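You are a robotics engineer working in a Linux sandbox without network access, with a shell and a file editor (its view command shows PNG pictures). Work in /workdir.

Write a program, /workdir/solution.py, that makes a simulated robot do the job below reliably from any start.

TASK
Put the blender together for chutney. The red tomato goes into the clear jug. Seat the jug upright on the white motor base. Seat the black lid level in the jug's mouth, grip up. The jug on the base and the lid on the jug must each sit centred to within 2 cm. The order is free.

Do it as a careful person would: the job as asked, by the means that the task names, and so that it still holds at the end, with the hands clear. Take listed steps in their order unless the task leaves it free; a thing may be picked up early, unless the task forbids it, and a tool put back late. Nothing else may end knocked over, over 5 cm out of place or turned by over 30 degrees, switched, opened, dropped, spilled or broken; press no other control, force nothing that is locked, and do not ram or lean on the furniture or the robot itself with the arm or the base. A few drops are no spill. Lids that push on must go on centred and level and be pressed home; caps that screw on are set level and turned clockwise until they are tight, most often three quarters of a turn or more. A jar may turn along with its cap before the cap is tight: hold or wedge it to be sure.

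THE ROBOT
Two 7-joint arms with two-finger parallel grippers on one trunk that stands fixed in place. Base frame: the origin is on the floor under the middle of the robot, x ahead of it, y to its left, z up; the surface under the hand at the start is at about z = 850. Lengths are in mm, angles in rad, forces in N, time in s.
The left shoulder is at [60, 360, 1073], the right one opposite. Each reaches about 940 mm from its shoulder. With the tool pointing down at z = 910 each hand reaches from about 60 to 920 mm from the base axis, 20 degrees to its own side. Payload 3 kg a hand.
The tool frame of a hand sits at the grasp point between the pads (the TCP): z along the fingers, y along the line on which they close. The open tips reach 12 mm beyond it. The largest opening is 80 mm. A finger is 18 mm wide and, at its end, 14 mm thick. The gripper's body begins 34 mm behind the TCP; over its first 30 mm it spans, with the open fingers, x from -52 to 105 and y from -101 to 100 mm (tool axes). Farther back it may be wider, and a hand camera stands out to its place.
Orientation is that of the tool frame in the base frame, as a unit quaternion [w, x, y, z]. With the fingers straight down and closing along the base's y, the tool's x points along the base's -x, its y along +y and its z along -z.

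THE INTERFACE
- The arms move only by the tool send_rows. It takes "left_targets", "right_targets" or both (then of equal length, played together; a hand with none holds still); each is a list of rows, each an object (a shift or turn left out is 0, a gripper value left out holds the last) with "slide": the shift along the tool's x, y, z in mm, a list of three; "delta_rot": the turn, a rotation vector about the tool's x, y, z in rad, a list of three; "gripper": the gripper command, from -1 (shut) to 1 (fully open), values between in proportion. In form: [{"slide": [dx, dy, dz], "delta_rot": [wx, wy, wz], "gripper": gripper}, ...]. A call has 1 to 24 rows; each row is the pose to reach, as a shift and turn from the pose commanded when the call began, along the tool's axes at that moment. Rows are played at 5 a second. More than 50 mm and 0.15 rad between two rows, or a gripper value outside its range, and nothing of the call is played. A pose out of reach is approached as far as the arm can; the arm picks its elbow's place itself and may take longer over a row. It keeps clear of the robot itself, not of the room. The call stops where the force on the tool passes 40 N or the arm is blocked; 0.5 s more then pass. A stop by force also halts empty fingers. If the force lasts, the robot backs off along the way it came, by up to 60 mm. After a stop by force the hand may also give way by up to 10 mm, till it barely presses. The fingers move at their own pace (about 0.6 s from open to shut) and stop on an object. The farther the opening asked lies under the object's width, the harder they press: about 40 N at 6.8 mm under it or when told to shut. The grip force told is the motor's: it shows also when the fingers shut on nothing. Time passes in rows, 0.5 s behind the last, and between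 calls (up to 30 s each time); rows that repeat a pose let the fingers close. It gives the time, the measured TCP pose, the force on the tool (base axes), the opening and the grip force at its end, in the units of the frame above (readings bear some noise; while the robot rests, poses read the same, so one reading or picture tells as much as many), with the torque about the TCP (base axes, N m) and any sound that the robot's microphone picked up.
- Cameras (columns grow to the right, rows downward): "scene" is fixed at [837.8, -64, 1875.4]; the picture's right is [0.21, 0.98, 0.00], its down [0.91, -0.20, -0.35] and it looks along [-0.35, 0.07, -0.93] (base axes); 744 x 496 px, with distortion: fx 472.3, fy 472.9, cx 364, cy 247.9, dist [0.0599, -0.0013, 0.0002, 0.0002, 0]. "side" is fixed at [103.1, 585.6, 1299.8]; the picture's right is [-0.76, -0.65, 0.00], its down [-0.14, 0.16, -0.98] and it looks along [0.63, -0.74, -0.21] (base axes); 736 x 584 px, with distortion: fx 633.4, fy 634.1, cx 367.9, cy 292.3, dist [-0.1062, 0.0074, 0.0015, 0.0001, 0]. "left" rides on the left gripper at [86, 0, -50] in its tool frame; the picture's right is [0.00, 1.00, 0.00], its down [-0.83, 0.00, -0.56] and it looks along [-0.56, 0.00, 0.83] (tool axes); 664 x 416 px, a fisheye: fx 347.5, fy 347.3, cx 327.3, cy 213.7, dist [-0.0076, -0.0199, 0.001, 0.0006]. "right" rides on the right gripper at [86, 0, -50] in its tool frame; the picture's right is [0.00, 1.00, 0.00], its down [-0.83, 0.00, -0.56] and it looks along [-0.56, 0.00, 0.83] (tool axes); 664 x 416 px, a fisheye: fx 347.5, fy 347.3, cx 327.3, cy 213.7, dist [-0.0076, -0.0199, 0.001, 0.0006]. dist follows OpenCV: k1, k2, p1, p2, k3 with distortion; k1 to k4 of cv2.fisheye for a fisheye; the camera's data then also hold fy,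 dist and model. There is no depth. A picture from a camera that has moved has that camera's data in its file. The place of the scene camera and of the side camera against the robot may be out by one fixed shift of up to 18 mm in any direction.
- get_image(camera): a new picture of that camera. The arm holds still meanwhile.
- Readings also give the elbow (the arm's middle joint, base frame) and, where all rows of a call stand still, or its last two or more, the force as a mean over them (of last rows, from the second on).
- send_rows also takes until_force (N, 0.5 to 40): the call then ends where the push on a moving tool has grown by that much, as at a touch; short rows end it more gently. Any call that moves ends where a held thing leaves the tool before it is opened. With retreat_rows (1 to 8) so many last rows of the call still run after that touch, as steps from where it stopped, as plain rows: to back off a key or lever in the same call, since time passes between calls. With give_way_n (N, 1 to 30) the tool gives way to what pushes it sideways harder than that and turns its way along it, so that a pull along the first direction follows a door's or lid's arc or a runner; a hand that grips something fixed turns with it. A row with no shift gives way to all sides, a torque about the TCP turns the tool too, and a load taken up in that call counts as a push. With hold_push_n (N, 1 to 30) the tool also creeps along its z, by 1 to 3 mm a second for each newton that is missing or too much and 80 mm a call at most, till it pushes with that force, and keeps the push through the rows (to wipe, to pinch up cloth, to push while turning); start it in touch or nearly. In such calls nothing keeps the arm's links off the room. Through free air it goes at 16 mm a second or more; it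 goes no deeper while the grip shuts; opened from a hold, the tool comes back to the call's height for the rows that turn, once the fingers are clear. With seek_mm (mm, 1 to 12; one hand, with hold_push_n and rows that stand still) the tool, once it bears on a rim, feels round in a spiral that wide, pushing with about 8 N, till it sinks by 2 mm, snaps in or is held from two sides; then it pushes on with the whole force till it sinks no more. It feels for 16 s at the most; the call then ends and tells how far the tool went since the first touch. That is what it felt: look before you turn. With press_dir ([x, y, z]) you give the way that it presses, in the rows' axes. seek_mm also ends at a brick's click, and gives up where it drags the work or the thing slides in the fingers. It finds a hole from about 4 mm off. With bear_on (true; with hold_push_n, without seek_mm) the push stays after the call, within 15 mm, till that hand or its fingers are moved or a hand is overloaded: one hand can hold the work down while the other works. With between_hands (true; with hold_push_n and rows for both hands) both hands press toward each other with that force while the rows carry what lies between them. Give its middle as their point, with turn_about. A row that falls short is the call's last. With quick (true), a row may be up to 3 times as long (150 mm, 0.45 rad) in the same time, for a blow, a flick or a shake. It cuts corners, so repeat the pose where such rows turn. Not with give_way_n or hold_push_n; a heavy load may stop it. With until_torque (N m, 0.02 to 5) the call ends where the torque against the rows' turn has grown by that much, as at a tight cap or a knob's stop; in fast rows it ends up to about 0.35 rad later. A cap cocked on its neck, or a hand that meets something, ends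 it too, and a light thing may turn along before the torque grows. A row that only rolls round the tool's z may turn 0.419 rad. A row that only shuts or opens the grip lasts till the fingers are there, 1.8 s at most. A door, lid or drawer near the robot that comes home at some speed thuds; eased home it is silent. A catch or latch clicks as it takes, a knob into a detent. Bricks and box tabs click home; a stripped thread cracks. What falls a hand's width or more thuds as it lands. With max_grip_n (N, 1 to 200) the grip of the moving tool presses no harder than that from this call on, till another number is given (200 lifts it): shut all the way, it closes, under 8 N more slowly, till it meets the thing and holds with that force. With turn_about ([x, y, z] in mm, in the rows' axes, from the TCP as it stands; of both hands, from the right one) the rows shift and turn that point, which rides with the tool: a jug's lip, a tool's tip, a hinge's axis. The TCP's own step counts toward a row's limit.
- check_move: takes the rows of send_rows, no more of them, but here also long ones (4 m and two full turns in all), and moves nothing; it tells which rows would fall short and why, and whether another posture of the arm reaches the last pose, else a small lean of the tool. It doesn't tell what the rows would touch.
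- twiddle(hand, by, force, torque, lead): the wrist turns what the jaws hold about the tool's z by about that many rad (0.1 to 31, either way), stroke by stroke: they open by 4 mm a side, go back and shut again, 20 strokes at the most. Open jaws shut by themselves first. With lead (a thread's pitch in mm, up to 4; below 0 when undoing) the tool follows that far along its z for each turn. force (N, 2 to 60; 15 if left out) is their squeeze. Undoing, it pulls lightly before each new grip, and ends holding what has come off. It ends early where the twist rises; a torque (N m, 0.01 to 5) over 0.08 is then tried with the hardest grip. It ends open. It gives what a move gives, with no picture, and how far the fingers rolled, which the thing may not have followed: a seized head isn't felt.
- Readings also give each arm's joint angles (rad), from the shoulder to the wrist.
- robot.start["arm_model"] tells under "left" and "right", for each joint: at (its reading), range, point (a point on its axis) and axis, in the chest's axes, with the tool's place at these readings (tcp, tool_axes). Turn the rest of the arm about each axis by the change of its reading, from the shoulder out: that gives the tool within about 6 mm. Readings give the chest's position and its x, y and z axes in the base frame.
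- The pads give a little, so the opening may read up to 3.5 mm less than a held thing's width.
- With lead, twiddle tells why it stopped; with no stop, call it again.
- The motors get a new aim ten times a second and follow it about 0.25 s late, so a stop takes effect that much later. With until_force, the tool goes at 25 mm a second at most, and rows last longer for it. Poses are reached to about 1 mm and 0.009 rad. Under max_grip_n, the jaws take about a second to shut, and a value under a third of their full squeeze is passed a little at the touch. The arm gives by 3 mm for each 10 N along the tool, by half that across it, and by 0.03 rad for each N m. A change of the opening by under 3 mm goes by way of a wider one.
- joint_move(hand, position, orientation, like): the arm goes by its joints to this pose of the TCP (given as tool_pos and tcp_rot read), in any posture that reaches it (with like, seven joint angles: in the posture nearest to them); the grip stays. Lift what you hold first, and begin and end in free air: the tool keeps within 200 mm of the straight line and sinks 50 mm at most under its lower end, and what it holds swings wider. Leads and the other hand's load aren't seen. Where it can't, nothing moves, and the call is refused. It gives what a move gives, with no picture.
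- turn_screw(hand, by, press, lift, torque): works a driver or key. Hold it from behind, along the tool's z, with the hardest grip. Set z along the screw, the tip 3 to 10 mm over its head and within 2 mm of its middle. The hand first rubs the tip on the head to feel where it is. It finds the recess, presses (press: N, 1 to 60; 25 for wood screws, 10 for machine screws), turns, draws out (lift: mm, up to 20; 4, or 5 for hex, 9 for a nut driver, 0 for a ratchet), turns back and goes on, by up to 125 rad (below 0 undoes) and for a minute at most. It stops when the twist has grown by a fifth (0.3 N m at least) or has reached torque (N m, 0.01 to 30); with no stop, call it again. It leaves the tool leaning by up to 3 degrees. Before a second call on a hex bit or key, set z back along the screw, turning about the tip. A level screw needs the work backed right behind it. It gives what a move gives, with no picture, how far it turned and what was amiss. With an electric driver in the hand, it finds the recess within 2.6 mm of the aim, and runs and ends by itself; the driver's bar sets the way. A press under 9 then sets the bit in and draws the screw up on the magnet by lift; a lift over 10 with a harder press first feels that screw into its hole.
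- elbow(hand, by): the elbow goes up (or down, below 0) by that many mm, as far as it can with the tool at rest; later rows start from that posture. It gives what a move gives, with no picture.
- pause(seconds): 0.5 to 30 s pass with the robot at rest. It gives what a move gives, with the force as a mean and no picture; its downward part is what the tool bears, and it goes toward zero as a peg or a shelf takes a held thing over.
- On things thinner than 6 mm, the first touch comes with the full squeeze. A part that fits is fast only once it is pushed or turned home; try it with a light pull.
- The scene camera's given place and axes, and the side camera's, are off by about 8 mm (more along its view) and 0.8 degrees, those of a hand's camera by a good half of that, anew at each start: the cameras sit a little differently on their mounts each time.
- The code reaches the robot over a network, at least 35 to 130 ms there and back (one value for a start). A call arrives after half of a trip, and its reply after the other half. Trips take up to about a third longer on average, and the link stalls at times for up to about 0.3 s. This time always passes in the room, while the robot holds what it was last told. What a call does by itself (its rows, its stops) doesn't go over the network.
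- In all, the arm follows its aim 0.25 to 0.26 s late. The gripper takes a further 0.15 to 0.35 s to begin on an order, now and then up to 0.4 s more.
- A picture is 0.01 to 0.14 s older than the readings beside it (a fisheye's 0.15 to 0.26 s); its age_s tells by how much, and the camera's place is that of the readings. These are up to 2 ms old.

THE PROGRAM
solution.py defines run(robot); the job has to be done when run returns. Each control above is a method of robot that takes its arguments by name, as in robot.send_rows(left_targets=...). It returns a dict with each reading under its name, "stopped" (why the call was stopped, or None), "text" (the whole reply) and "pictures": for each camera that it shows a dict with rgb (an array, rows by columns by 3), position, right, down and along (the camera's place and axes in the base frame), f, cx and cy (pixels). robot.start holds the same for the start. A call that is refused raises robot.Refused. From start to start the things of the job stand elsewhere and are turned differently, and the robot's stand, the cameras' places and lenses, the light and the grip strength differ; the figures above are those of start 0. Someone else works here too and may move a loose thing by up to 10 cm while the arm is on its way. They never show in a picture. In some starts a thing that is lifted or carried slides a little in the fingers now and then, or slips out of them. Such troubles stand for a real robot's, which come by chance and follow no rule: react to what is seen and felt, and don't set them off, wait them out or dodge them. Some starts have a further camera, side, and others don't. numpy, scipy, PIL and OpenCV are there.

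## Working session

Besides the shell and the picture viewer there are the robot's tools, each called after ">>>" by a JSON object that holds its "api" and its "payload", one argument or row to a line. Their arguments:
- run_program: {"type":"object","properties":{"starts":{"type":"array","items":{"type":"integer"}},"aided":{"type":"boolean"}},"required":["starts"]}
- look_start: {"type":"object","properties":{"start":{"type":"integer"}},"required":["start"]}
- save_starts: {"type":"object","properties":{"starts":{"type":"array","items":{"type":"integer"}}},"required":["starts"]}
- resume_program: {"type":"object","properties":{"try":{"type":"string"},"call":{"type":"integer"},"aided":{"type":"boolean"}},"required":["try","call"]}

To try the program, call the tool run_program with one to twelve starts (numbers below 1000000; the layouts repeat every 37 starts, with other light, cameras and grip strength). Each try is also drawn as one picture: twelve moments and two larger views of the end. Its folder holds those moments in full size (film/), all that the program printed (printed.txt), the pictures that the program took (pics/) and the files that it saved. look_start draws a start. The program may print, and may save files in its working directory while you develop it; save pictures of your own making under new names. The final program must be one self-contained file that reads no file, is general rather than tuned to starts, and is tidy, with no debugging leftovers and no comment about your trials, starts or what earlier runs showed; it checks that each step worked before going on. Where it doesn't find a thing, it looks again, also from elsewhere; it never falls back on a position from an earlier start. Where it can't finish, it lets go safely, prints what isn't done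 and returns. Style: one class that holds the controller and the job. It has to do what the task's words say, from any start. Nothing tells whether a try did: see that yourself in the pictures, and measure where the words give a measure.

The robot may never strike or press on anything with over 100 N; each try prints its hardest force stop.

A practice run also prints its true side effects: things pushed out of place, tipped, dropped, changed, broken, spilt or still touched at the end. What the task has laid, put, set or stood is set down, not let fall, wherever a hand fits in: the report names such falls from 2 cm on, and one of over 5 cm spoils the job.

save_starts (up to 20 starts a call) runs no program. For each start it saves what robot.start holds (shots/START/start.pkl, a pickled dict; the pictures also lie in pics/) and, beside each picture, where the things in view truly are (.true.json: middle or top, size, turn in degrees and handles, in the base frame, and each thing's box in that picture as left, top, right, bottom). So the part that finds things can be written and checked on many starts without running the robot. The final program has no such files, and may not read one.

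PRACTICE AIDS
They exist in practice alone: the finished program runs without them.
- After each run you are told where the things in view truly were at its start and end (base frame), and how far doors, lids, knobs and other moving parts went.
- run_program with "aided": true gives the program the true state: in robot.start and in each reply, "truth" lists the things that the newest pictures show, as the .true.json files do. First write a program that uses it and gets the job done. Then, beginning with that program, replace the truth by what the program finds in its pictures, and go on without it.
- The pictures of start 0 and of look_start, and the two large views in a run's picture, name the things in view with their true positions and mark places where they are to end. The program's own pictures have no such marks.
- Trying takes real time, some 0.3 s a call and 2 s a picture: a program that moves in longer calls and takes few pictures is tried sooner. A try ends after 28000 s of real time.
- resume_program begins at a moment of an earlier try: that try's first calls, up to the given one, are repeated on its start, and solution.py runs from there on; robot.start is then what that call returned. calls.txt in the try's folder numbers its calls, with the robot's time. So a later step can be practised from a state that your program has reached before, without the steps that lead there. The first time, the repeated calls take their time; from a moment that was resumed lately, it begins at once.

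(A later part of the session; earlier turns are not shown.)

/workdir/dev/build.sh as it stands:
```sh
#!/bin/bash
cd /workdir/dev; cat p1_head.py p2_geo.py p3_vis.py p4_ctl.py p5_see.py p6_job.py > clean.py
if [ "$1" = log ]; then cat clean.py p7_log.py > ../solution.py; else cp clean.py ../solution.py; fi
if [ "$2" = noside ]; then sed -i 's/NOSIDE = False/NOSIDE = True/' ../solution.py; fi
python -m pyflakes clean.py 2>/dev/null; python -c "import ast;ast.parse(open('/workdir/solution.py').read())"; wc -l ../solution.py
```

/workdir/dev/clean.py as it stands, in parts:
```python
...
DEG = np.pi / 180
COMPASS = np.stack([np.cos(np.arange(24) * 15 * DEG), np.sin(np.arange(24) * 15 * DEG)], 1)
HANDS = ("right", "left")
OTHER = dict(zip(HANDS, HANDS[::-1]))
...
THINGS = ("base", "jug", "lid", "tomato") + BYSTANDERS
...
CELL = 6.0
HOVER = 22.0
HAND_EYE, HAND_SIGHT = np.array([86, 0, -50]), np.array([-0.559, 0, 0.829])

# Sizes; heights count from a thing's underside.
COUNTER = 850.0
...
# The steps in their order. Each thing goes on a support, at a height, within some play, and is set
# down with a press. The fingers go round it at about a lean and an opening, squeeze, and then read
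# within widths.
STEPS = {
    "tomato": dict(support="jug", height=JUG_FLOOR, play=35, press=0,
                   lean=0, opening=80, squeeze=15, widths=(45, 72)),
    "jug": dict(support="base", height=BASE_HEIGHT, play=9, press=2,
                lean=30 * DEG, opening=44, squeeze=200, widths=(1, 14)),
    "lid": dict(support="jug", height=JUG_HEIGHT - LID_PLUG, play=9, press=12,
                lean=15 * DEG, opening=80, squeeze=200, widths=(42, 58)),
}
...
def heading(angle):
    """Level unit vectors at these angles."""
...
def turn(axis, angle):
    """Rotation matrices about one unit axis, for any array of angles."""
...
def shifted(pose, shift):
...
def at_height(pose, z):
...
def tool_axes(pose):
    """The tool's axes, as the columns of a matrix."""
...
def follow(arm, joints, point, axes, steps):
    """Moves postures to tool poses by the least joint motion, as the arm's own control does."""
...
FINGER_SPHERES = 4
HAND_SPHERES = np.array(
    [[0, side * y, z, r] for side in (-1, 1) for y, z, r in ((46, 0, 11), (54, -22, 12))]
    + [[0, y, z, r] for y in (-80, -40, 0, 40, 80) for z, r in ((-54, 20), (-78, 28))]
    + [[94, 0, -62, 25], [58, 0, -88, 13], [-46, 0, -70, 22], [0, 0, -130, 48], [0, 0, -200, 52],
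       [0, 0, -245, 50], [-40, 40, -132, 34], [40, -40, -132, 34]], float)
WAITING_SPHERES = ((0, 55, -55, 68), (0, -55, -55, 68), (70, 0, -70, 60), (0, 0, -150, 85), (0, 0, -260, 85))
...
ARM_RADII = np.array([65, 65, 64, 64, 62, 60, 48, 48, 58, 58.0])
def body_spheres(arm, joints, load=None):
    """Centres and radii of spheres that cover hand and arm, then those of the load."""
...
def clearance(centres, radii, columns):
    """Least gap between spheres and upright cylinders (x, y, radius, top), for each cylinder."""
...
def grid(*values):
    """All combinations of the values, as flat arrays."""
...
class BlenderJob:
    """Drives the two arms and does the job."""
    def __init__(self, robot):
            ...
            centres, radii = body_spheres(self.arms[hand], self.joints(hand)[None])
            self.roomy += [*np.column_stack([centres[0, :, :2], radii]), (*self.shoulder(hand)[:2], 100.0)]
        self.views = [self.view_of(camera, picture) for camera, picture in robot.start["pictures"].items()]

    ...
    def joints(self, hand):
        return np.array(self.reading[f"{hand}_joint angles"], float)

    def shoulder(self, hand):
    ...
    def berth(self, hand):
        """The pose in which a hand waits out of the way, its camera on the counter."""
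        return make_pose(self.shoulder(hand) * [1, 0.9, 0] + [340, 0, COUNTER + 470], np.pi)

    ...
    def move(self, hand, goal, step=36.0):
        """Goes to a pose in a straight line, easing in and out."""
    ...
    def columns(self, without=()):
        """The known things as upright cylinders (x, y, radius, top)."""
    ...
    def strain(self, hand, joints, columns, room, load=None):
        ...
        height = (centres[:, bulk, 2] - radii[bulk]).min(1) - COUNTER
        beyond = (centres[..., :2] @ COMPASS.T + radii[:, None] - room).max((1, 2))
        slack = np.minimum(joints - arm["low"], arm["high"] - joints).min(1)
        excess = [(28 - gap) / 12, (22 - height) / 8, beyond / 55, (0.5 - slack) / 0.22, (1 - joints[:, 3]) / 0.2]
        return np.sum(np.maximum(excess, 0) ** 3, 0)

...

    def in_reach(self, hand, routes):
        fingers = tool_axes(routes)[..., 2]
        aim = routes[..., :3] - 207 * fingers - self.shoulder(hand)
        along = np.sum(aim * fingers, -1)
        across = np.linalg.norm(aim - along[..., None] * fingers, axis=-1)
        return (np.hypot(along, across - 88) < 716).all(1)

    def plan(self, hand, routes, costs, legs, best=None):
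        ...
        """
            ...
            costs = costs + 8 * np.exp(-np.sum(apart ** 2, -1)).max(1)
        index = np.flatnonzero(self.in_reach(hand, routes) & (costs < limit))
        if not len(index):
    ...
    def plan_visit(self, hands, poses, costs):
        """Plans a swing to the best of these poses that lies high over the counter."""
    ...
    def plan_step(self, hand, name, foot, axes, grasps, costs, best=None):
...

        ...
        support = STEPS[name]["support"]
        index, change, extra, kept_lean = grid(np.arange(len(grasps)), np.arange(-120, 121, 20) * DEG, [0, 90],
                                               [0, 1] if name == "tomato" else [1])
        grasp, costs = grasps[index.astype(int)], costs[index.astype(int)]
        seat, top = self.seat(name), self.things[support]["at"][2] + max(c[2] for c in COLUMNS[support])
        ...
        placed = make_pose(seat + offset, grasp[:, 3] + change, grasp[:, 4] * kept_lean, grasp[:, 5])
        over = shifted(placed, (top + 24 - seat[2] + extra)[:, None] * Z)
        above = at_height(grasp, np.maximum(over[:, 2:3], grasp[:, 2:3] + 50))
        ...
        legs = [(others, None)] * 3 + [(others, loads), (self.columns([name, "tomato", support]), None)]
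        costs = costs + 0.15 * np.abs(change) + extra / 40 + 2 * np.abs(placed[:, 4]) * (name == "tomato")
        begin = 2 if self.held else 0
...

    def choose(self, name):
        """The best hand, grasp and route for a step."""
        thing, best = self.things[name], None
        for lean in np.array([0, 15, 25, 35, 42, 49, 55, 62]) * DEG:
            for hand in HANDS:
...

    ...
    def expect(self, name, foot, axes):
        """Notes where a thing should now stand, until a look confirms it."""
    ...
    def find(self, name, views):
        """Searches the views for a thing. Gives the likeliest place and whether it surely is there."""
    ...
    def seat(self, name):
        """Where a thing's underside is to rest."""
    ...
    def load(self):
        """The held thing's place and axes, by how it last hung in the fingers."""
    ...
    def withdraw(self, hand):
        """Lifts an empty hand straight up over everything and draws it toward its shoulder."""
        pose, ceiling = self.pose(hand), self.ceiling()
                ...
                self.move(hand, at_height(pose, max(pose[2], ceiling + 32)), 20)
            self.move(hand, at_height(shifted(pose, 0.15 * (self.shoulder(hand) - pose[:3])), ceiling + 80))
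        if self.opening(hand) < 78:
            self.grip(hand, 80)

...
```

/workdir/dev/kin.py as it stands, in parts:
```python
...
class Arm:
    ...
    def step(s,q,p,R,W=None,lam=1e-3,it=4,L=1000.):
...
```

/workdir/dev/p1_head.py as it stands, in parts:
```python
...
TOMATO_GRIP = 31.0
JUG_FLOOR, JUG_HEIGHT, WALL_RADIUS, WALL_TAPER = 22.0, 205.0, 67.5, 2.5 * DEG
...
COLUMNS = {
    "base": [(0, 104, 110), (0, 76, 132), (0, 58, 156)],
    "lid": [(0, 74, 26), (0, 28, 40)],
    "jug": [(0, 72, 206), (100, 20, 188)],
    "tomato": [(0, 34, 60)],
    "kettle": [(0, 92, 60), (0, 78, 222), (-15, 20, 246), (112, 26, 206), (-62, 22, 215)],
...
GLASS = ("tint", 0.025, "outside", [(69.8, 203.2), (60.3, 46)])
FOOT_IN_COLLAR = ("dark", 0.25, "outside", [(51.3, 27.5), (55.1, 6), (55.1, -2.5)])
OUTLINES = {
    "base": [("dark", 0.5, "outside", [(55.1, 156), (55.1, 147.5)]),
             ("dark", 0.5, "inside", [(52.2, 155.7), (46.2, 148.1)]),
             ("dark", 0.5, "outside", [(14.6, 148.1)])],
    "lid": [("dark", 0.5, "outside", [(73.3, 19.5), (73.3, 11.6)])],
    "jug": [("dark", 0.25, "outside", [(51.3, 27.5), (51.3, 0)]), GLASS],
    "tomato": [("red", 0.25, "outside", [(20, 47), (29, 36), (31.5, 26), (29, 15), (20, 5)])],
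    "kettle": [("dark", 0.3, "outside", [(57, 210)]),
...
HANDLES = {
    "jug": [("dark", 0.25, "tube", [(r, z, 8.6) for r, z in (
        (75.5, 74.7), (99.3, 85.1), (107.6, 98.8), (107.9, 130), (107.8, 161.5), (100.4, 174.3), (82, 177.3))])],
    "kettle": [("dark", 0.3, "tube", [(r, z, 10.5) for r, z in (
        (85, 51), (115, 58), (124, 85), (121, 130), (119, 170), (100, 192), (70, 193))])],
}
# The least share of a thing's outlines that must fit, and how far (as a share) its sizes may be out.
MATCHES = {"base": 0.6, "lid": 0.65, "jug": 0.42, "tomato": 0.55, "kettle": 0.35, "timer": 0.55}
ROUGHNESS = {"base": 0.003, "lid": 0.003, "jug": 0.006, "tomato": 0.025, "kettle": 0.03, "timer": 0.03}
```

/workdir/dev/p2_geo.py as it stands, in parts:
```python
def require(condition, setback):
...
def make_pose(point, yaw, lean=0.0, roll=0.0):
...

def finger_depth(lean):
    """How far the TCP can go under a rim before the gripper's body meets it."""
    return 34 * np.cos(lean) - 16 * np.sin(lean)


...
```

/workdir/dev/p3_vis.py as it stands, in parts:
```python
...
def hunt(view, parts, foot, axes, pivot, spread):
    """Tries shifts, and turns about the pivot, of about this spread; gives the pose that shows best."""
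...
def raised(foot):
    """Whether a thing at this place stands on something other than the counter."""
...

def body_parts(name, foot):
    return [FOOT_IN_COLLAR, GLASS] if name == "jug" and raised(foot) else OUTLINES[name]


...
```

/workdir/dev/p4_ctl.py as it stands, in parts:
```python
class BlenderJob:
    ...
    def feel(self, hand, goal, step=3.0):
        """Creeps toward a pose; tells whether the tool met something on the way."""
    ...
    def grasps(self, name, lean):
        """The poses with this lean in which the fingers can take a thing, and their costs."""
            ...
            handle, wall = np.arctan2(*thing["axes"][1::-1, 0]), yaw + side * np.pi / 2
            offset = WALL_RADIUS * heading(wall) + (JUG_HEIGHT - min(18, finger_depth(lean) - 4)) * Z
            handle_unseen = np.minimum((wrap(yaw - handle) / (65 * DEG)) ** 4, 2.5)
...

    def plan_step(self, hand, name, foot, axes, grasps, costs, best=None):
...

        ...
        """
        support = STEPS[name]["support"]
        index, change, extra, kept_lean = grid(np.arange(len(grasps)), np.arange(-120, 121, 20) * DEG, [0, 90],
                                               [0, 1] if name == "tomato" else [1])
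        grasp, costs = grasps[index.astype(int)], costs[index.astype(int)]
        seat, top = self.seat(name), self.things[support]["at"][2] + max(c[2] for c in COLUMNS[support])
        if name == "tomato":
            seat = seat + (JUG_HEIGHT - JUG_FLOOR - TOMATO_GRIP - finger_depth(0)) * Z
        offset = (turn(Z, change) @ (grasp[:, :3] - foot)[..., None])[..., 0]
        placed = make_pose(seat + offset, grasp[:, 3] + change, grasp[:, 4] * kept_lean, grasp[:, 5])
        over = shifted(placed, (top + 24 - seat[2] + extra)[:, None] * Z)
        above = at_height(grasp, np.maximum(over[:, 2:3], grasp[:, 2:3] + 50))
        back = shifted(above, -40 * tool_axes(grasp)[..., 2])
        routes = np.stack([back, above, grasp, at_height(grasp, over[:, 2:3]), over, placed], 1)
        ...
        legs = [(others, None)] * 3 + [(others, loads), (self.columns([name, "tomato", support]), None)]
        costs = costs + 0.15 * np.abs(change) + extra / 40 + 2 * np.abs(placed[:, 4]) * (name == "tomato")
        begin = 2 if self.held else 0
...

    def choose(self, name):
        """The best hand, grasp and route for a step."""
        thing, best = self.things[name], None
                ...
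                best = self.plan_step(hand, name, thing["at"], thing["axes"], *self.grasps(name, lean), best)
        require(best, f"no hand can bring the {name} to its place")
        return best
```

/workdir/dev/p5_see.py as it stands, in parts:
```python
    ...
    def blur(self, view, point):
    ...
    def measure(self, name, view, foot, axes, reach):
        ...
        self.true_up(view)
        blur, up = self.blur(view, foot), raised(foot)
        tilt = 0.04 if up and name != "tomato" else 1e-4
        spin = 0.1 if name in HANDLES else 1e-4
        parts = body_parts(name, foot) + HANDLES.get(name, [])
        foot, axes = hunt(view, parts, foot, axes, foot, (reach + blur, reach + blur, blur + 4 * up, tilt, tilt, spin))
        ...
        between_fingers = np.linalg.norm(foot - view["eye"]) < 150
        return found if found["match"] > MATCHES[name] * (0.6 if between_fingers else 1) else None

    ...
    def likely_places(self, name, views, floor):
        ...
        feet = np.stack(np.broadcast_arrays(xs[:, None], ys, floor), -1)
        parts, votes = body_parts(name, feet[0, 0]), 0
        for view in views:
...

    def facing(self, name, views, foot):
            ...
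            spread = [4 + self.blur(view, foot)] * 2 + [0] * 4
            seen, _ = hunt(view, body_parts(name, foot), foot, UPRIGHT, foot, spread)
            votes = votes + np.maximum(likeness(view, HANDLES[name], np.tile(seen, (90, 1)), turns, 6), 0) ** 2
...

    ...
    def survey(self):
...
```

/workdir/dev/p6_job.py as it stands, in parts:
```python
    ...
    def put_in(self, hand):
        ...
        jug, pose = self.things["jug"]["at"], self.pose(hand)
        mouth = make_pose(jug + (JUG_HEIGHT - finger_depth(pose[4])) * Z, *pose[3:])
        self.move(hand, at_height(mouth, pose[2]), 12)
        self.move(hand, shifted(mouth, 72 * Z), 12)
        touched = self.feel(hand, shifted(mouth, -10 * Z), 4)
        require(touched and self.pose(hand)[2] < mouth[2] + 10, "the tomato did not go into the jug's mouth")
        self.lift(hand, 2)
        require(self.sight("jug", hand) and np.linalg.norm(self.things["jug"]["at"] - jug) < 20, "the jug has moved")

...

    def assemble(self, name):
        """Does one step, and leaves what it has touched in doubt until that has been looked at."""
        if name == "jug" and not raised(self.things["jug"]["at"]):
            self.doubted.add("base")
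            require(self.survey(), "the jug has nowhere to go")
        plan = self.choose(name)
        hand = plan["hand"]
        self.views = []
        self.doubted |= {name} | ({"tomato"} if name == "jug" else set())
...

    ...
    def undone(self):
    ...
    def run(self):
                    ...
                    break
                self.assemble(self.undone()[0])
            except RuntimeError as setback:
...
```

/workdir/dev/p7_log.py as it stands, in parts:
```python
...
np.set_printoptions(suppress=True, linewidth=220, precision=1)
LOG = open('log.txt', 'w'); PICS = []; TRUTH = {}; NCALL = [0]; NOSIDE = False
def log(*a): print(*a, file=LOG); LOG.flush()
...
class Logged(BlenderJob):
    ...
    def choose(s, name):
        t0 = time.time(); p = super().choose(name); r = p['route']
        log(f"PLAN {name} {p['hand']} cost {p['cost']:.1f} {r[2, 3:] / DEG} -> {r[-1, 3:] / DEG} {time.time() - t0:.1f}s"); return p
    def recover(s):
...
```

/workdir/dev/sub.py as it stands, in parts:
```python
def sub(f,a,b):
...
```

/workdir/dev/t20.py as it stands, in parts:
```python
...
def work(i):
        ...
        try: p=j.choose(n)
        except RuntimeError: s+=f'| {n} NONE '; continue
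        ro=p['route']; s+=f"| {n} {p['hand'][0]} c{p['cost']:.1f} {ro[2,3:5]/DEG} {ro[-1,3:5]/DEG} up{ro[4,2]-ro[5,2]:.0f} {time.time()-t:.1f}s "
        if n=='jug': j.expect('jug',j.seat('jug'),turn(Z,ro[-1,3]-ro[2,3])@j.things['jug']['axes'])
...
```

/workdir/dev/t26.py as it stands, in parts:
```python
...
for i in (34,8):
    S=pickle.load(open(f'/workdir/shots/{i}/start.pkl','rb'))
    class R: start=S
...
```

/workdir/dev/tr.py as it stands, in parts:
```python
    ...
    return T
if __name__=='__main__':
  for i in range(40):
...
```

```bash
cd /workdir/dev; export OMP_NUM_THREADS=1; python - <<'E'
from sub import sub
sub('p1_head.py','''# down with a press. The fingers go round it at about a lean and an opening, squeeze, and then read
# within widths.''','''# down with a press. The fingers go round it at about a lean (steepest at most) and an opening,
# squeeze, and then read within widths.''')
sub('p1_head.py','lean=0, opening=80','lean=0, steepest=58 * DEG, opening=80')
sub('p1_head.py','lean=30 * DEG, opening=44','lean=30 * DEG, steepest=49 * DEG, opening=44')
sub('p1_head.py','lean=15 * DEG, opening=80','lean=15 * DEG, steepest=58 * DEG, opening=80')
sub('p1_head.py','HOVER = 22.0\n','HOVER = 22.0\nLEANS = np.array([0, 15, 25, 35, 42, 49, 54, 58]) * DEG\n')
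sub('p4_ctl.py','for lean in np.array([0, 15, 25, 35, 42, 49, 55, 62]) * DEG:','for lean in LEANS[LEANS <= STEPS[name]["steepest"]]:')
sub('p4_ctl.py','''            self.roomy += [*np.column_stack([centres[0, :, :2], radii]), (*self.shoulder(hand)[:2], 100.0)]
''','''            own_room = [self.shoulder(hand) - 150 * X, self.shoulder(hand), self.berth(hand)]
            self.roomy += [*np.column_stack([centres[0, :, :2], radii])] + [(*point[:2], 105) for point in own_room]
''')
sub('p4_ctl.py','[1, 0.9, 0] + [340, 0, COUNTER + 470]','[1, 0.95, 0] + [400, 0, COUNTER + 470]')
sub('p4_ctl.py','''        beyond = (centres[..., :2] @ COMPASS.T + radii[:, None] - room).max((1, 2))
''','''        leeway = np.repeat([45, 26, 13], [len(HAND_SPHERES), len(ARM_RADII), len(radii) - bulk.stop])
        beyond = (((centres[..., :2] @ COMPASS.T - room).max(2) + radii) / leeway).max(1)
''')
sub('p4_ctl.py','beyond / 55,','beyond,')
sub('p4_ctl.py','''    def in_reach(self, hand, routes):
''','''    def stretch(self, hand, poses):
        """How far the arm must stretch for these poses, as a share of its length."""
''')
sub('p4_ctl.py','''        fingers = tool_axes(routes)[..., 2]
        aim = routes[..., :3] - 207''','''        fingers = tool_axes(poses)[..., 2]
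        aim = poses[..., :3] - 207''')
sub('p4_ctl.py','return (np.hypot(along, across - 88) < 716).all(1)','return np.hypot(along, across - 88) / 718')
sub('p4_ctl.py','np.flatnonzero(self.in_reach(hand, routes) & (costs < limit))','np.flatnonzero((self.stretch(hand, routes).max(1) < 1) & (costs < limit))')
sub('p4_ctl.py','''        index, change, extra, kept_lean = grid(np.arange(len(grasps)), np.arange(-120, 121, 20) * DEG, [0, 90],
                                               [0, 1] if name == "tomato" else [1])
''','''        index, change, headroom, kept_lean = grid(
            np.arange(len(grasps)), np.arange(-120, 121, 10 if self.held else 20) * DEG,
            [14, 26, 115] if self.held else [30, 120], [0, 1] if name == "tomato" else [1])
''')
sub('p4_ctl.py','(top + 24 - seat[2] + extra)','(top + headroom - seat[2])')
sub('p4_ctl.py','extra / 40','np.abs(headroom - 28) / 40')
sub('p6_job.py','''            self.move(hand, at_height(shifted(pose, 0.15 * (self.shoulder(hand) - pose[:3])), ceiling + 80))
''','''            drawn = np.outer([0, 0.05, 0.1, 0.15, 0.2], self.shoulder(hand) - pose[:3])
            clear = at_height(shifted(pose, drawn), ceiling + 80)
            self.move(hand, clear[np.argmin(np.maximum(self.stretch(hand, clear), 0.95))])
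''')
sub('p6_job.py','straight up over everything and draws it toward its shoulder."""','over everything, drawing it toward its shoulder where the arm is stretched."""')
E
cat > diag.py <<'E'
from clean import *
def terms(self,hand,joints,columns,load):
    arm, berth = self.arms[hand], self.berth(OTHER[hand])
    discs = np.vstack([self.roomy, self.columns()[:, :3]]); room = (discs[:, :2] @ COMPASS.T + discs[:, 2:]).max(0)
    centres, radii = body_spheres(arm, joints, load)
    gap = clearance(centres, radii, columns).min(1, initial=100)
    g2=np.min([(np.linalg.norm(centres - berth[:3] - tool_axes(berth) @ c, axis=-1)- radii - r).min(1) for *c,r in WAITING_SPHERES],0)
    bulk = slice(FINGER_SPHERES, len(HAND_SPHERES) + len(ARM_RADII))
    height = (centres[:, bulk, 2] - radii[bulk]).min(1) - COUNTER
    b = (centres[..., :2] @ COMPASS.T - room).max(2) + radii; H=len(HAND_SPHERES)
    slack = np.minimum(joints - arm["low"], arm["high"] - joints).min(1)
    return np.stack([gap,g2,height,-b[:,:H].max(1),-b[:,H:bulk.stop].max(1),slack*100,joints[:,3]*100],1)
def explain(j,name,p):
    hand=p['hand']; now=j.joints(hand); q=p['joints'][None]; T=[terms(j,hand,now+np.linspace(.15,1,7)[:,None]*(q-now),j.columns(),None).min(0)]
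    ro=p['route']; U=[]
    for k in range(5):
        cols=j.columns([name,'tomato']+([STEPS[name]['support']] if k==4 else []))
        for s in np.linspace(0,1,12)[1:]:
            pose=(ro[k]+s*(ro[k+1]-ro[k]))[None]; q=follow(j.arms[hand],q,pose[:,:3],tool_axes(pose),3); U.append(terms(j,hand,q,cols,None)[0])
    f=lambda t:'gap%d oth%d h%d hand%d arm%d sl%d q4_%d'%tuple(t)
    return 'swing: '+f(T[0])+' route: '+f(np.min(U,0))
E
cat > t27.py <<'E'
import sys,pickle,time,os,multiprocessing as mp
from clean import *
from diag import explain
np.set_printoptions(suppress=True,linewidth=200,precision=0)
class R: pass
def make(i):
    r=R(); r.start=pickle.load(open(f'/workdir/shots/{i}/start.pkl','rb'))
    j=BlenderJob(r); f=f'/tmp/things{i}.pkl'
    if not os.path.exists(f):
        for n in THINGS: j.find(n,j.views)
        pickle.dump((j.things,j.belief),open(f,'wb'))
    j.things,j.belief=pickle.load(open(f,'rb')); j.reading=dict(j.reading); return j
def park(j,h):
    p=j.plan_visit([h],j.berth(h)[None],np.zeros(1)); j.reading[h+'_joint angles']=p['joints']; return p['cost']
def work(i):
    j=make(i); s=f'{i}: park {[round(float(park(j,h)),1) for h in HANDS]}'
    for n in STEPS:
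        t=time.time()
        try: p=j.choose(n)
        except RuntimeError: s+=f'\n   {n} NONE '; continue
        ro=p['route']; o=f"{n} {p['hand'][0]} c{p['cost']:.1f} {ro[2,3:5]/DEG}>{ro[-1,3:5]/DEG} "
        s+=('\n   '+o+explain(j,n,p)) if p['cost']>1.9 else ' | '+o
        if n=='jug':
            j.expect('jug',j.seat('jug'),turn(Z,ro[-1,3]-ro[2,3])@j.things['jug']['axes']); s+='h%d'%(np.arctan2(*j.things['jug']['axes'][1::-1,0])/DEG)
        if n!='lid': j.expect('tomato',j.seat('tomato'),UPRIGHT)
    return s
if __name__=='__main__':
    cv2.setNumThreads(1)
    with mp.Pool(2) as p:
        for s in p.imap(work,[int(a) for a in sys.argv[1:] if a.isdigit()]): print(s,flush=True)
E
./build.sh log; time python t27.py $(seq 0 33) 35 36
```

```text
1194 ../solution.py
0: park [0.0, 0.0] | tomato l c0.9 [195.   0.]>[195.   0.]  | jug r c0.3 [345.  35.]>[365.  35.] h19 | lid r c0.7 [345.  35.]>[345.  35.] 
1: park [0.0, 0.0] | tomato l c0.6 [270.  15.]>[230.   0.]  | jug r c0.5 [315.  35.]>[335.  35.] h20 | lid r c1.7 [ 0. 49.]>[ 0. 49.] 
2: park [0.0, 0.0] | tomato l c0.1 [150.   0.]>[150.   0.]  | jug r c0.3 [345.  35.]>[365.  35.] h19 | lid r c0.8 [345.  35.]>[365.  35.] 
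3: park [0.0, 0.0] | tomato l c0.1 [120.   0.]>[120.   0.]  | jug r c0.3 [345.  35.]>[365.  35.] h19 | lid r c0.7 [345.  35.]>[345.  35.] 
4: park [0.0, 0.0] | tomato l c0.1 [165.   0.]>[165.   0.]  | jug r c0.3 [330.  35.]>[350.  35.] h19 | lid r c1.2 [315.  42.]>[355.  42.] 
5: park [0.0, 0.0] | tomato l c0.1 [165.   0.]>[165.   0.]  | jug r c0.3 [345.  35.]>[365.  35.] h20 | lid r c1.1 [345.  42.]>[345.  42.] 
6: park [0.0, 0.0] | tomato l c0.1 [165.   0.]>[165.   0.]  | jug r c0.3 [345.  25.]>[365.  25.] h19 | lid r c0.7 [315.  35.]>[335.  35.] 
7: park [0.0, 0.1] | tomato l c0.1 [135.   0.]>[135.   0.]  | jug r c0.3 [345.  25.]>[365.  25.] h19 | lid r c0.3 [ 0. 25.]>[ 0. 25.] 
8: park [0.0, 0.1] | tomato l c0.1 [165.   0.]>[165.   0.]  | jug r c0.3 [345.  25.]>[365.  25.] h19 | lid r c0.3 [345.  25.]>[345.  25.] 
9: park [0.0, 0.0] | tomato l c0.1 [195.   0.]>[195.   0.]  | jug r c0.3 [345.  35.]>[365.  35.] h20 | lid r c0.7 [345.  35.]>[345.  35.] 
10: park [0.0, 0.0] | tomato l c0.1 [165.   0.]>[165.   0.]  | jug r c0.3 [345.  35.]>[365.  35.] h20 | lid r c0.7 [330.  35.]>[350.  35.] 
11: park [0.0, 0.0] | tomato l c0.1 [165.   0.]>[165.   0.]  | jug r c0.9 [345.  42.]>[365.  42.] h20 | lid r c1.3 [330.  42.]>[370.  42.] 
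12: park [0.0, 0.0]
   tomato l c3.7 [225.  49.]>[225.   0.] swing: gap100 oth384 h282 hand35 arm5 sl116 q4_143 route: gap18 oth193 h20 hand100 arm24 sl66 q4_145 | jug r c0.3 [ 0. 35.]>[20. 35.] h19 | lid r c0.7 [ 0. 35.]>[ 0. 35.] 
13: park [0.0, 0.0] | tomato l c0.1 [165.   0.]>[165.   0.]  | jug r c0.3 [ 0. 35.]>[20. 35.] h20 | lid r c1.2 [345.  42.]>[365.  42.] 
14: park [0.0, 0.0] | tomato l c0.1 [165.   0.]>[165.   0.]  | jug r c0.3 [345.  35.]>[365.  35.] h20 | lid r c0.3 [ 0. 25.]>[ 0. 25.] 
15: park [0.0, 0.0] | tomato l c0.7 [165.   0.]>[165.   0.]  | jug r c1.2 [345.  49.]>[385.  49.] h40
   lid r c4.8 [270.  54.]>[370.  54.] swing: gap100 oth221 h292 hand-38 arm-11 sl105 q4_115 route: gap48 oth224 h17 hand19 arm36 sl45 q4_72
16: park [0.0, 0.0]
   tomato l c2.0 [255.  35.]>[235.   0.] swing: gap98 oth371 h303 hand34 arm3 sl83 q4_190 route: gap20 oth228 h39 hand82 arm8 sl57 q4_172 | jug r c0.4 [ 0. 25.]>[20. 25.] h20 | lid r c0.7 [345.  35.]>[345.  35.] 
17: park [0.0, 0.0] | tomato l c0.1 [135.   0.]>[135.   0.]  | jug r c0.3 [345.  35.]>[365.  35.] h19 | lid r c0.7 [345.  35.]>[345.  35.] 
18: park [0.0, 0.1] | tomato r c0.7 [165.   0.]>[165.   0.]  | jug r c0.3 [285.  25.]>[305.  25.] h-24
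   lid r c4.0 [225.  54.]>[225.  54.] swing: gap100 oth472 h290 hand201 arm25 sl86 q4_191 route: gap24 oth482 h17 hand19 arm4 sl22 q4_192
19: park [0.0, 0.0] | tomato l c0.1 [150.   0.]>[150.   0.]  | jug r c0.9 [330.  49.]>[370.  49.] h39
   lid r c2.4 [345.  54.]>[365.  54.] swing: gap100 oth363 h285 hand-2 arm-3 sl61 q4_195 route: gap48 oth364 h17 hand9 arm-1 sl44 q4_95
20: park [0.0, 0.0]
   tomato l c3.6 [225.  49.]>[225.   0.] swing: gap100 oth434 h282 hand31 arm6 sl103 q4_113 route: gap19 oth228 h20 hand44 arm9 sl77 q4_115 | jug r c0.5 [330.  35.]>[350.  35.] h20 | lid r c1.7 [345.  49.]>[365.  49.] 
21: park [0.0, 0.1] | tomato l c0.4 [195.  15.]>[195.   0.]  | jug r c0.5 [315.  35.]>[335.  35.] h20 | lid r c0.2 [345.  15.]>[345.  15.] 
22: park [0.0, 0.0] | tomato l c0.1 [165.   0.]>[165.   0.]  | jug r c0.3 [345.  35.]>[365.  35.] h19 | lid r c0.7 [345.  35.]>[345.  35.] 
23: park [0.0, 0.0] | tomato l c1.6 [225.  25.]>[225.   0.]  | jug r c0.5 [315.  25.]>[335.  25.] h20 | lid r c0.7 [ 0. 35.]>[ 0. 35.] 
24: park [0.0, 0.0] | tomato l c0.1 [165.   0.]>[165.   0.]  | jug r c0.3 [345.  35.]>[365.  35.] h19 | lid r c0.7 [345.  35.]>[345.  35.] 
25: park [0.0, 0.0] | tomato l c0.1 [165.   0.]>[165.   0.]  | jug r c0.7 [345.  35.]>[385.  35.] h40 | lid r c1.3 [345.  42.]>[365.  42.] 
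26: park [0.0, 0.0] | tomato l c1.4 [210.   0.]>[210.   0.]  | jug r c0.3 [330.  35.]>[350.  35.] h19 | lid r c1.1 [345.  42.]>[345.  42.] 
27: park [0.0, 0.1] | tomato r c0.4 [165.  15.]>[165.   0.]  | jug r c0.2 [300.  25.]>[300.  25.] h-44
   lid r c8.8 [105.   0.]>[105.   0.] swing: gap100 oth408 h253 hand60 arm56 sl80 q4_190 route: gap18 oth383 h66 hand19 arm45 sl6 q4_182
28: park [0.0, 0.0] | tomato l c0.1 [165.   0.]>[165.   0.]  | jug r c0.3 [345.  35.]>[365.  35.] h20 | lid r c0.7 [ 0. 35.]>[ 0. 35.] 
29: park [0.0, 0.0] | tomato l c0.1 [165.   0.]>[165.   0.]  | jug r c0.4 [330.  35.]>[350.  35.] h20 | lid r c1.2 [345.  42.]>[365.  42.] 
30: park [0.0, 0.0] | tomato l c1.7 [285.  25.]>[245.   0.]  | jug r c0.3 [345.  35.]>[365.  35.] h19 | lid r c0.3 [330.  25.]>[330.  25.] 
31: park [0.0, 0.0]
   tomato l c2.1 [210.  15.]>[210.   0.] swing: gap100 oth402 h290 hand30 arm5 sl90 q4_101 route: gap13 oth230 h63 hand132 arm48 sl92 q4_103 | jug r c0.4 [330.  35.]>[350.  35.] h19 | lid r c0.7 [345.  35.]>[345.  35.] 
32: park [0.0, 0.0] | tomato l c0.4 [210.  15.]>[210.   0.]  | jug r c0.3 [ 0. 25.]>[20. 25.] h19 | lid r c0.7 [ 0. 35.]>[ 0. 35.] 
33: park [0.0, 0.0] | tomato l c0.1 [180.   0.]>[180.   0.]  | jug r c0.3 [345.  35.]>[365.  35.] h19 | lid r c0.7 [330.  35.]>[330.  35.] 
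35: park [0.0, 0.0] | tomato l c0.4 [195.  15.]>[195.   0.]  | jug r c0.3 [330.  35.]>[350.  35.] h19 | lid r c1.1 [ 0. 42.]>[ 0. 42.] 
36: park [0.0, 0.1] | tomato r c0.5 [255.  15.]>[255.   0.]  | jug r c0.2 [300.  25.]>[320.  25.] h-24 | lid r c1.6 [150.  25.]>[150.  25.] 
real	5m16.104s
user	9m55.373s
sys	0m7.159s
```

```bash
cd /workdir/dev; export OMP_NUM_THREADS=1; cat > t28.py <<'E'
"""synthetic layouts: t28.py first last  (seeds); seeds %4==3 use the turned stand"""
import sys,pickle,time,os,multiprocessing as mp
from clean import *
from diag import explain
from t27 import make,park
np.set_printoptions(suppress=True,linewidth=200,precision=0)
BOX=dict(base=(775,940,-280,-130),jug=(540,725,-92,106),lid=(559,683,-294,-94),tomato=(522,784,96,265))
RAD=dict(base=90,jug=70,lid=74,tomato=32)
def layout(seed):
    g=np.random.default_rng(seed); rot=seed%4==3
    while True:
        P={n:np.array([g.uniform(*b[:2]),g.uniform(*b[2:])]) for n,b in BOX.items()}
        if rot: P['base']=np.array([g.uniform(765,830),g.uniform(-280,-220)]); P['lid']=np.array([g.uniform(565,620),g.uniform(-260,-190)])
        m=g.choice(['lid','lid','jug','tomato','none'])
        if m!='none': P[m]=P[m]+g.uniform(50,100)*heading(g.uniform(0,6.3))[:2]
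        ok=all(np.linalg.norm(P[a]-P[b])>RAD[a]+RAD[b]+24 for a in P for b in P if a<b)
        ok&=all(np.linalg.norm(P['jug']+[100,0]-P[a])>RAD[a]+40 for a in P if a!='jug')
        ok&=all(np.linalg.norm(P[a]-[901,135])>RAD[a]+110 for a in P) and np.linalg.norm(P['jug']+[100,0]-[901,135])>130
        ok&=all(P[a][0]>480+RAD[a]*.8 and -345+RAD[a]*.6<P[a][1]<275 for a in P)
        if ok: return P,rot,m
def work(seed):
    P,rot,m=layout(seed); j=make(36 if rot else 32)
    for n,p in P.items():
        f=np.array([*p,850.]); ax=UPRIGHT
        if rot: ax=turn(Z,-45*DEG); f=ax@(f+[0,50,0])
        j.expect(n,f,ax)
    s=f"{seed} {'rot' if rot else 'std'} {m} "+' '.join(f'{n}{p}' for n,p in P.items()); bad=False
    for h in HANDS: park(j,h)
    for n in STEPS:
        try:
            p=j.choose(n); ro=p['route']
            if p['cost']>7: s+=f"\n   {n} {p['hand'][0]} c{p['cost']:.1f} {ro[2,3:5]/DEG}>{ro[-1,3:5]/DEG} "+explain(j,n,p); bad=True
        except RuntimeError: s+=f'\n   {n} NONE '; bad=True; ro=np.zeros((6,6))
        if n=='jug': j.expect('jug',j.seat('jug'),turn(Z,ro[-1,3]-ro[2,3])@j.things['jug']['axes'])
        if n!='lid': j.expect('tomato',j.seat('tomato'),UPRIGHT)
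    return s if bad else None
if __name__=='__main__':
    cv2.setNumThreads(1)
    seeds=range(int(sys.argv[1]),int(sys.argv[2])) if len(sys.argv)==3 else [int(a) for a in sys.argv[2:]]
    with mp.Pool(2) as p:
        for s in p.imap(work,seeds):
            if s: print(s,flush=True)
E
nproc; timeout 3000 python t28.py 0 160 > /tmp/t28.txt 2>&1; cat /tmp/t28.txt
```

```text
1
1 std tomato base[ 859. -137.] jug[567.  96.] lid[ 598. -209.] tomato[741. 114.]
   tomato NONE 
27 rot none base[ 787. -234.] jug[590.  64.] lid[ 598. -252.] tomato[757. 101.]
   tomato NONE 
41 std tomato base[ 884. -260.] jug[615.  23.] lid[ 568. -268.] tomato[743. 142.]
   tomato l c7.4 [195.   0.]>[195.   0.] swing: gap97 oth313 h278 hand57 arm11 sl88 q4_99 route: gap4 oth214 h65 hand163 arm-12 sl85 q4_100
46 std none base[ 914. -279.] jug[574.  34.] lid[ 618. -194.] tomato[700. 105.]
   tomato l c9.4 [270.  42.]>[250.   0.] swing: gap91 oth363 h295 hand44 arm6 sl59 q4_160 route: gap5 oth206 h30 hand109 arm30 sl26 q4_160
70 std tomato base[ 851. -203.] jug[555. 101.] lid[ 596. -242.] tomato[744. 113.]
   tomato NONE 
92 std tomato base[ 939. -130.] jug[582.  48.] lid[ 572. -274.] tomato[652. 164.]
   lid NONE 
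111 rot tomato base[ 819. -254.] jug[642. -46.] lid[ 568. -243.] tomato[759.  79.]
   tomato r c12.3 [270.  49.]>[270.   0.] swing: gap74 oth425 h282 hand183 arm63 sl114 q4_187 route: gap2 oth430 h20 hand168 arm29 sl44 q4_190
```

```bash
cd /workdir; sed -n 104,135p runs/021_start12/log.txt | cut -c1-170; cat runs/01[6-9]*/log.txt runs/021*/log.txt | grep "track jug" | grep -E "True.*( 99[0-9]\.| 100[0-9]\.)[0-9 ]*\] tilt" | awk '{print $5}' | sort | tr '\n' ' '; echo; echo standing;  cat runs/01[6-9]*/log.txt runs/021*/log.txt | grep "track jug" | grep -E "True.*(849|850|851)\.[0-9 ]*\] tilt" | awk '{print $5}' | sort | head -40 | tr '\n' ' '
```

```text
    #58 pic 18 right
  track jug right True m0.49 [ 840.4 -137.4  999. ] tilt[-8.6  0.4] ERR [ 330.9 -152.7   90.2] [-54.1  35.2]
    #59 joint r t154 [ 749.2  -86.  1351.6] [-30.1  50.   -0. ] F[0.6, 0.2, 0.1] op80.0  
    #60 pic 19 right
  track jug right True m0.49 [ 840.1 -137.5 1000.4] tilt[-8.   2.2] ERR [ 330.6 -152.9   91.6] [-53.4  37. ]
    #61 joint r t156 [ 790.1 -136.5 1294. ] [-0.1 35.   0.1] F[1.1, 0.2, -0.1] op80.0  
    #62 pic 20 right
  track tomato right False m0.02 
    #63 joint r t158 [ 795.5 -160.2 1293.5] [30.1 34.9  0.2] F[0.5, -0.1, -0.1] op80.0  
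    #64 pic 21 right
  track tomato right False m0.02 
  find tomato 6 views (array([ 718., -154.,  850.]), True) 3.1s [ 720.5 -157.1  850. ] tilt[ 0. -0.] ERR [-1.5 -0.1  1. ] [ 0. -0.]
SETBACK no hand can bring the tomato to its place
SETBACK no hand can bring the tomato to its place
SETBACK no hand can bring the tomato to its place
SETBACK no hand can bring the tomato to its place
SETBACK no hand can bring the tomato to its place
SETBACK no hand can bring the tomato to its place
SETBACK no hand can bring the tomato to its place
SETBACK no hand can bring the tomato to its place
SETBACK no hand can bring the tomato to its place
SETBACK no hand can bring the tomato to its place
    #65 joint r t174 [ 400.  -323.9 1319.6] [179.9  -0.2  -0. ] F[-0.1, 0.9, 0.4] op80.0  
END t 174.5 ['tomato', 'jug', 'lid']
m0.49 m0.49 m0.81 m0.83 m0.86 m0.86 m0.86 m0.86 m0.86 m0.87 m0.87 m0.87 m0.88 m0.89 m0.89 m0.89 m0.89 m0.90 m0.90 m0.90 m0.90 m0.91 m0.91 m0.91 m0.92 m0.92 m0.92 m0.92 m0.92 m0.93 m0.93 m0.93 m0.94 m0.95 m0.96 m0.96 m0.96 m0.97 m0.98 
standing
m0.42 m0.43 m0.43 m0.45 m0.46 m0.47 m0.47 m0.50 m0.50 m0.50 m0.50 m0.51 m0.52 m0.52 m0.52 m0.53 m0.53 m0.55 m0.55 m0.56 m0.56 m0.56 m0.56 m0.57 m0.57 m0.57 m0.57 m0.58 m0.59 m0.59 m0.59 m0.59 m0.61 m0.61 m0.62 m0.63 m0.63 m0.64 m0.64 m0.64 
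```

```bash
cd /workdir/dev; export OMP_NUM_THREADS=1; python - <<'E'
from sub import sub
sub('p1_head.py','''FOOT_IN_COLLAR = ("dark", 0.25, "outside", [(51.3, 27.5), (55.1, 6), (55.1, -2.5)])
''','')
sub('p1_head.py','''    "tomato": [("red", 0.25''','''    "seated jug": [("dark", 0.25, "outside", [(51.3, 27.5), (55.1, 6), (55.1, -2.5)]), GLASS],
    "tomato": [("red", 0.25''')
sub('p1_head.py','"jug": 0.42, ','"jug": 0.42, "seated jug": 0.6, ')
sub('p3_vis.py','''def body_parts(name, foot):
    return [FOOT_IN_COLLAR, GLASS] if name == "jug" and raised(foot) else OUTLINES[name]
''','''def guise(name, foot):
    """On the base, the jug's foot and the collar round it show as one."""
    return "seated jug" if name == "jug" and raised(foot) else name
''')
sub('p5_see.py','''        blur, up = self.blur(view, foot), raised(foot)
''','''        blur, up, seen_as = self.blur(view, foot), raised(foot), guise(name, foot)
''')
sub('p5_see.py','parts = body_parts(name, foot) + HANDLES','parts = OUTLINES[seen_as] + HANDLES')
sub('p5_see.py','MATCHES[name] * (0.6','MATCHES[seen_as] * (0.6')
sub('p5_see.py','body_parts(name, feet[0, 0]), 0','OUTLINES[guise(name, feet[0, 0])], 0')
sub('p5_see.py','hunt(view, body_parts(name, foot), foot','hunt(view, OUTLINES[guise(name, foot)], foot')
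# order fallback
sub('p2_geo.py','''def finger_depth(lean):
    """How far the TCP can go under a rim before the gripper's body meets it."""
    return 34 * np.cos(lean) - 16 * np.sin(lean)
''','''def finger_depth(lean, overhang):
    """How far the TCP can go under a rim before the gripper's body, overhanging so far, meets it."""
    return 34 * np.cos(lean) - overhang * np.sin(lean)
''')
sub('p4_ctl.py','finger_depth(lean) - 4','finger_depth(lean, 16) - 4')
sub('p4_ctl.py','''        support = STEPS[name]["support"]
        index, change, headroom, kept_lean = grid(
            np.arange(len(grasps)), np.arange(-120, 121, 10 if self.held else 20) * DEG,
            [14, 26, 115] if self.held else [30, 120], [0, 1] if name == "tomato" else [1])
        grasp, costs = grasps[index.astype(int)], costs[index.astype(int)]
        seat, top = self.seat(name), self.things[support]["at"][2] + max(c[2] for c in COLUMNS[support])
        if name == "tomato":
            seat = seat + (JUG_HEIGHT - JUG_FLOOR - TOMATO_GRIP - finger_depth(0)) * Z
        offset = (turn(Z, change) @ (grasp[:, :3] - foot)[..., None])[..., 0]
        placed = make_pose(seat + offset, grasp[:, 3] + change, grasp[:, 4] * kept_lean, grasp[:, 5])
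        over = shifted(placed, (top + headroom - seat[2])[:, None] * Z)
''','''        support, seat = STEPS[name]["support"], self.seat(name)
        top = self.things[support]["at"][2] + max(column[2] for column in COLUMNS[support])
        leans = grasps[:1, 4]
        if name == "tomato":
            seat[2] = top - TOMATO_GRIP - finger_depth(0, 0)
            leans = np.array([35, 50] if raised(self.things[support]["at"]) else [0, 25]) * DEG
        index, change, headroom, lean = grid(range(len(grasps)), np.arange(-120, 121, 10 if self.held else 20) * DEG,
                                             [14, 26, 115] if self.held else [30, 120], leans)
        grasp, costs = grasps[index.astype(int)], costs[index.astype(int)]
        offset = (turn(Z, change) @ (grasp[:, :3] - foot)[..., None])[..., 0]
        placed = make_pose(seat + offset, grasp[:, 3] + change, lean, grasp[:, 5])
        over = shifted(placed, (top + headroom - seat[2])[:, None] * Z)
''')
sub('p4_ctl.py','''2 * np.abs(placed[:, 4]) * (name == "tomato")''','''4 * (lean - leans[0])''')
sub('p4_ctl.py','''        """The best hand, grasp and route for a step."""''','''        """The best hand, grasp and route for a step; None if there is no way."""''')
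sub('p4_ctl.py','''        require(best, f"no hand can bring the {name} to its place")
''','')
sub('p6_job.py','''        mouth = make_pose(jug + (JUG_HEIGHT - finger_depth(pose[4])) * Z, *pose[3:])
        self.move(hand, at_height(mouth, pose[2]), 12)
        self.move(hand, shifted(mouth, 72 * Z), 12)
        touched = self.feel(hand, shifted(mouth, -10 * Z), 4)
        require(touched and self.pose(hand)[2] < mouth[2] + 10, "the tomato did not go into the jug's mouth")
''','''        mouth = make_pose(jug + JUG_HEIGHT * Z, *pose[3:])
        self.move(hand, at_height(mouth, pose[2]), 12)
        self.move(hand, shifted(mouth, 38 * Z), 12)
        touched = self.feel(hand, shifted(mouth, -44 * Z), 4)
        inside = mouth[2] - self.pose(hand)[2] > finger_depth(pose[4], 60) - 10
        require(touched and inside, "the tomato did not go into the jug's mouth")
''')
sub('p6_job.py','''    def assemble(self, name):
        """Does one step, and leaves what it has touched in doubt until that has been looked at."""
        if name == "jug" and not raised(self.things["jug"]["at"]):
            self.doubted.add("base")
            require(self.survey(), "the jug has nowhere to go")
        plan = self.choose(name)
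        hand = plan["hand"]
''','''    def next_step(self):
        """The first open step that has a way, and its plan. The lid goes on last."""
        ready = [name for name in self.undone() if name != "lid"] or ["lid"]
        for name in ready:
            if name == "jug" and not raised(self.things["jug"]["at"]):
                self.doubted.add("base")
                require(self.survey(), "the jug has nowhere to go")
            if plan := self.choose(name):
                return name, plan
        self.doubted.update(ready)
        raise RuntimeError(f"no hand can bring the {' or the '.join(ready)} to its place")

    def assemble(self, name, plan):
        """Does one step, and leaves what it has touched in doubt until that has been looked at."""
        hand = plan["hand"]
''')
sub('p6_job.py','self.assemble(self.undone()[0])','self.assemble(*self.next_step())')
sub('p7_log.py','''p = super().choose(name); r = p['route']
''','''p = None if JUGFIRST and name == 'tomato' and not raised(s.things['jug']['at']) else super().choose(name)
        if p is None: log('NOPLAN', name); return p
        r = p['route']
''')
sub('p7_log.py','NOSIDE = False','NOSIDE = False; JUGFIRST = False')
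E
sed -i 's/^python -m pyflakes/if [ "$3" = jugfirst ]; then sed -i "s,JUGFIRST = False,JUGFIRST = True," ..\/solution.py; fi\npython -m pyflakes/' build.sh
python - <<'E'
import sys; sys.path.insert(0,'/workdir/dev')
from sub import sub
sub('t28.py','''    for n in STEPS:
        try:
            p=j.choose(n); ro=p['route']
''','''    order=list(STEPS)
    if j.choose('tomato') is None: order=['jug','tomato','lid']; s+=' JUGFIRST'; bad=True
    for n in order:
        try:
            p=j.choose(n); require(p,''); ro=p['route']
''')
sub('t28.py',"if n!='lid': j.expect","if n=='tomato' or n=='jug' and order[0]=='tomato': j.expect")
sub('t27.py',"try: p=j.choose(n)","try: p=j.choose(n); require(p,'')")
E
./build.sh log noside; python t28.py x 1 27 70 111; python t27.py 0 12 15 27
```

```text
1206 ../solution.py
1 std tomato base[ 859. -137.] jug[567.  96.] lid[ 598. -209.] tomato[741. 114.] JUGFIRST
27 rot none base[ 787. -234.] jug[590.  64.] lid[ 598. -252.] tomato[757. 101.] JUGFIRST
70 std tomato base[ 851. -203.] jug[555. 101.] lid[ 596. -242.] tomato[744. 113.] JUGFIRST
111 rot tomato base[ 819. -254.] jug[642. -46.] lid[ 568. -243.] tomato[759.  79.]
   tomato r c12.3 [270.  49.]>[270.   0.] swing: gap74 oth425 h282 hand183 arm63 sl114 q4_187 route: gap2 oth430 h20 hand168 arm29 sl44 q4_190
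0: park [0.0, 0.0] | tomato l c0.9 [195.   0.]>[195.   0.]  | jug r c0.3 [345.  35.]>[365.  35.] h19 | lid r c0.7 [345.  35.]>[345.  35.] 
12: park [0.0, 0.0]
   tomato l c3.7 [225.  49.]>[225.   0.] swing: gap100 oth384 h282 hand35 arm5 sl116 q4_143 route: gap18 oth193 h20 hand100 arm24 sl66 q4_145 | jug r c0.3 [ 0. 35.]>[20. 35.] h19 | lid r c0.7 [ 0. 35.]>[ 0. 35.] 
15: park [0.0, 0.0] | tomato l c0.7 [165.   0.]>[165.   0.]  | jug r c1.2 [345.  49.]>[385.  49.] h40
   lid r c4.8 [270.  54.]>[370.  54.] swing: gap100 oth221 h292 hand-38 arm-11 sl105 q4_115 route: gap48 oth224 h17 hand19 arm36 sl45 q4_72
27: park [0.0, 0.1] | tomato r c0.4 [165.  15.]>[165.   0.]  | jug r c0.2 [300.  25.]>[300.  25.] h-44
   lid r c8.8 [105.   0.]>[105.   0.] swing: gap100 oth408 h253 hand60 arm56 sl80 q4_190 route: gap18 oth383 h66 hand19 arm45 sl6 q4_182
```

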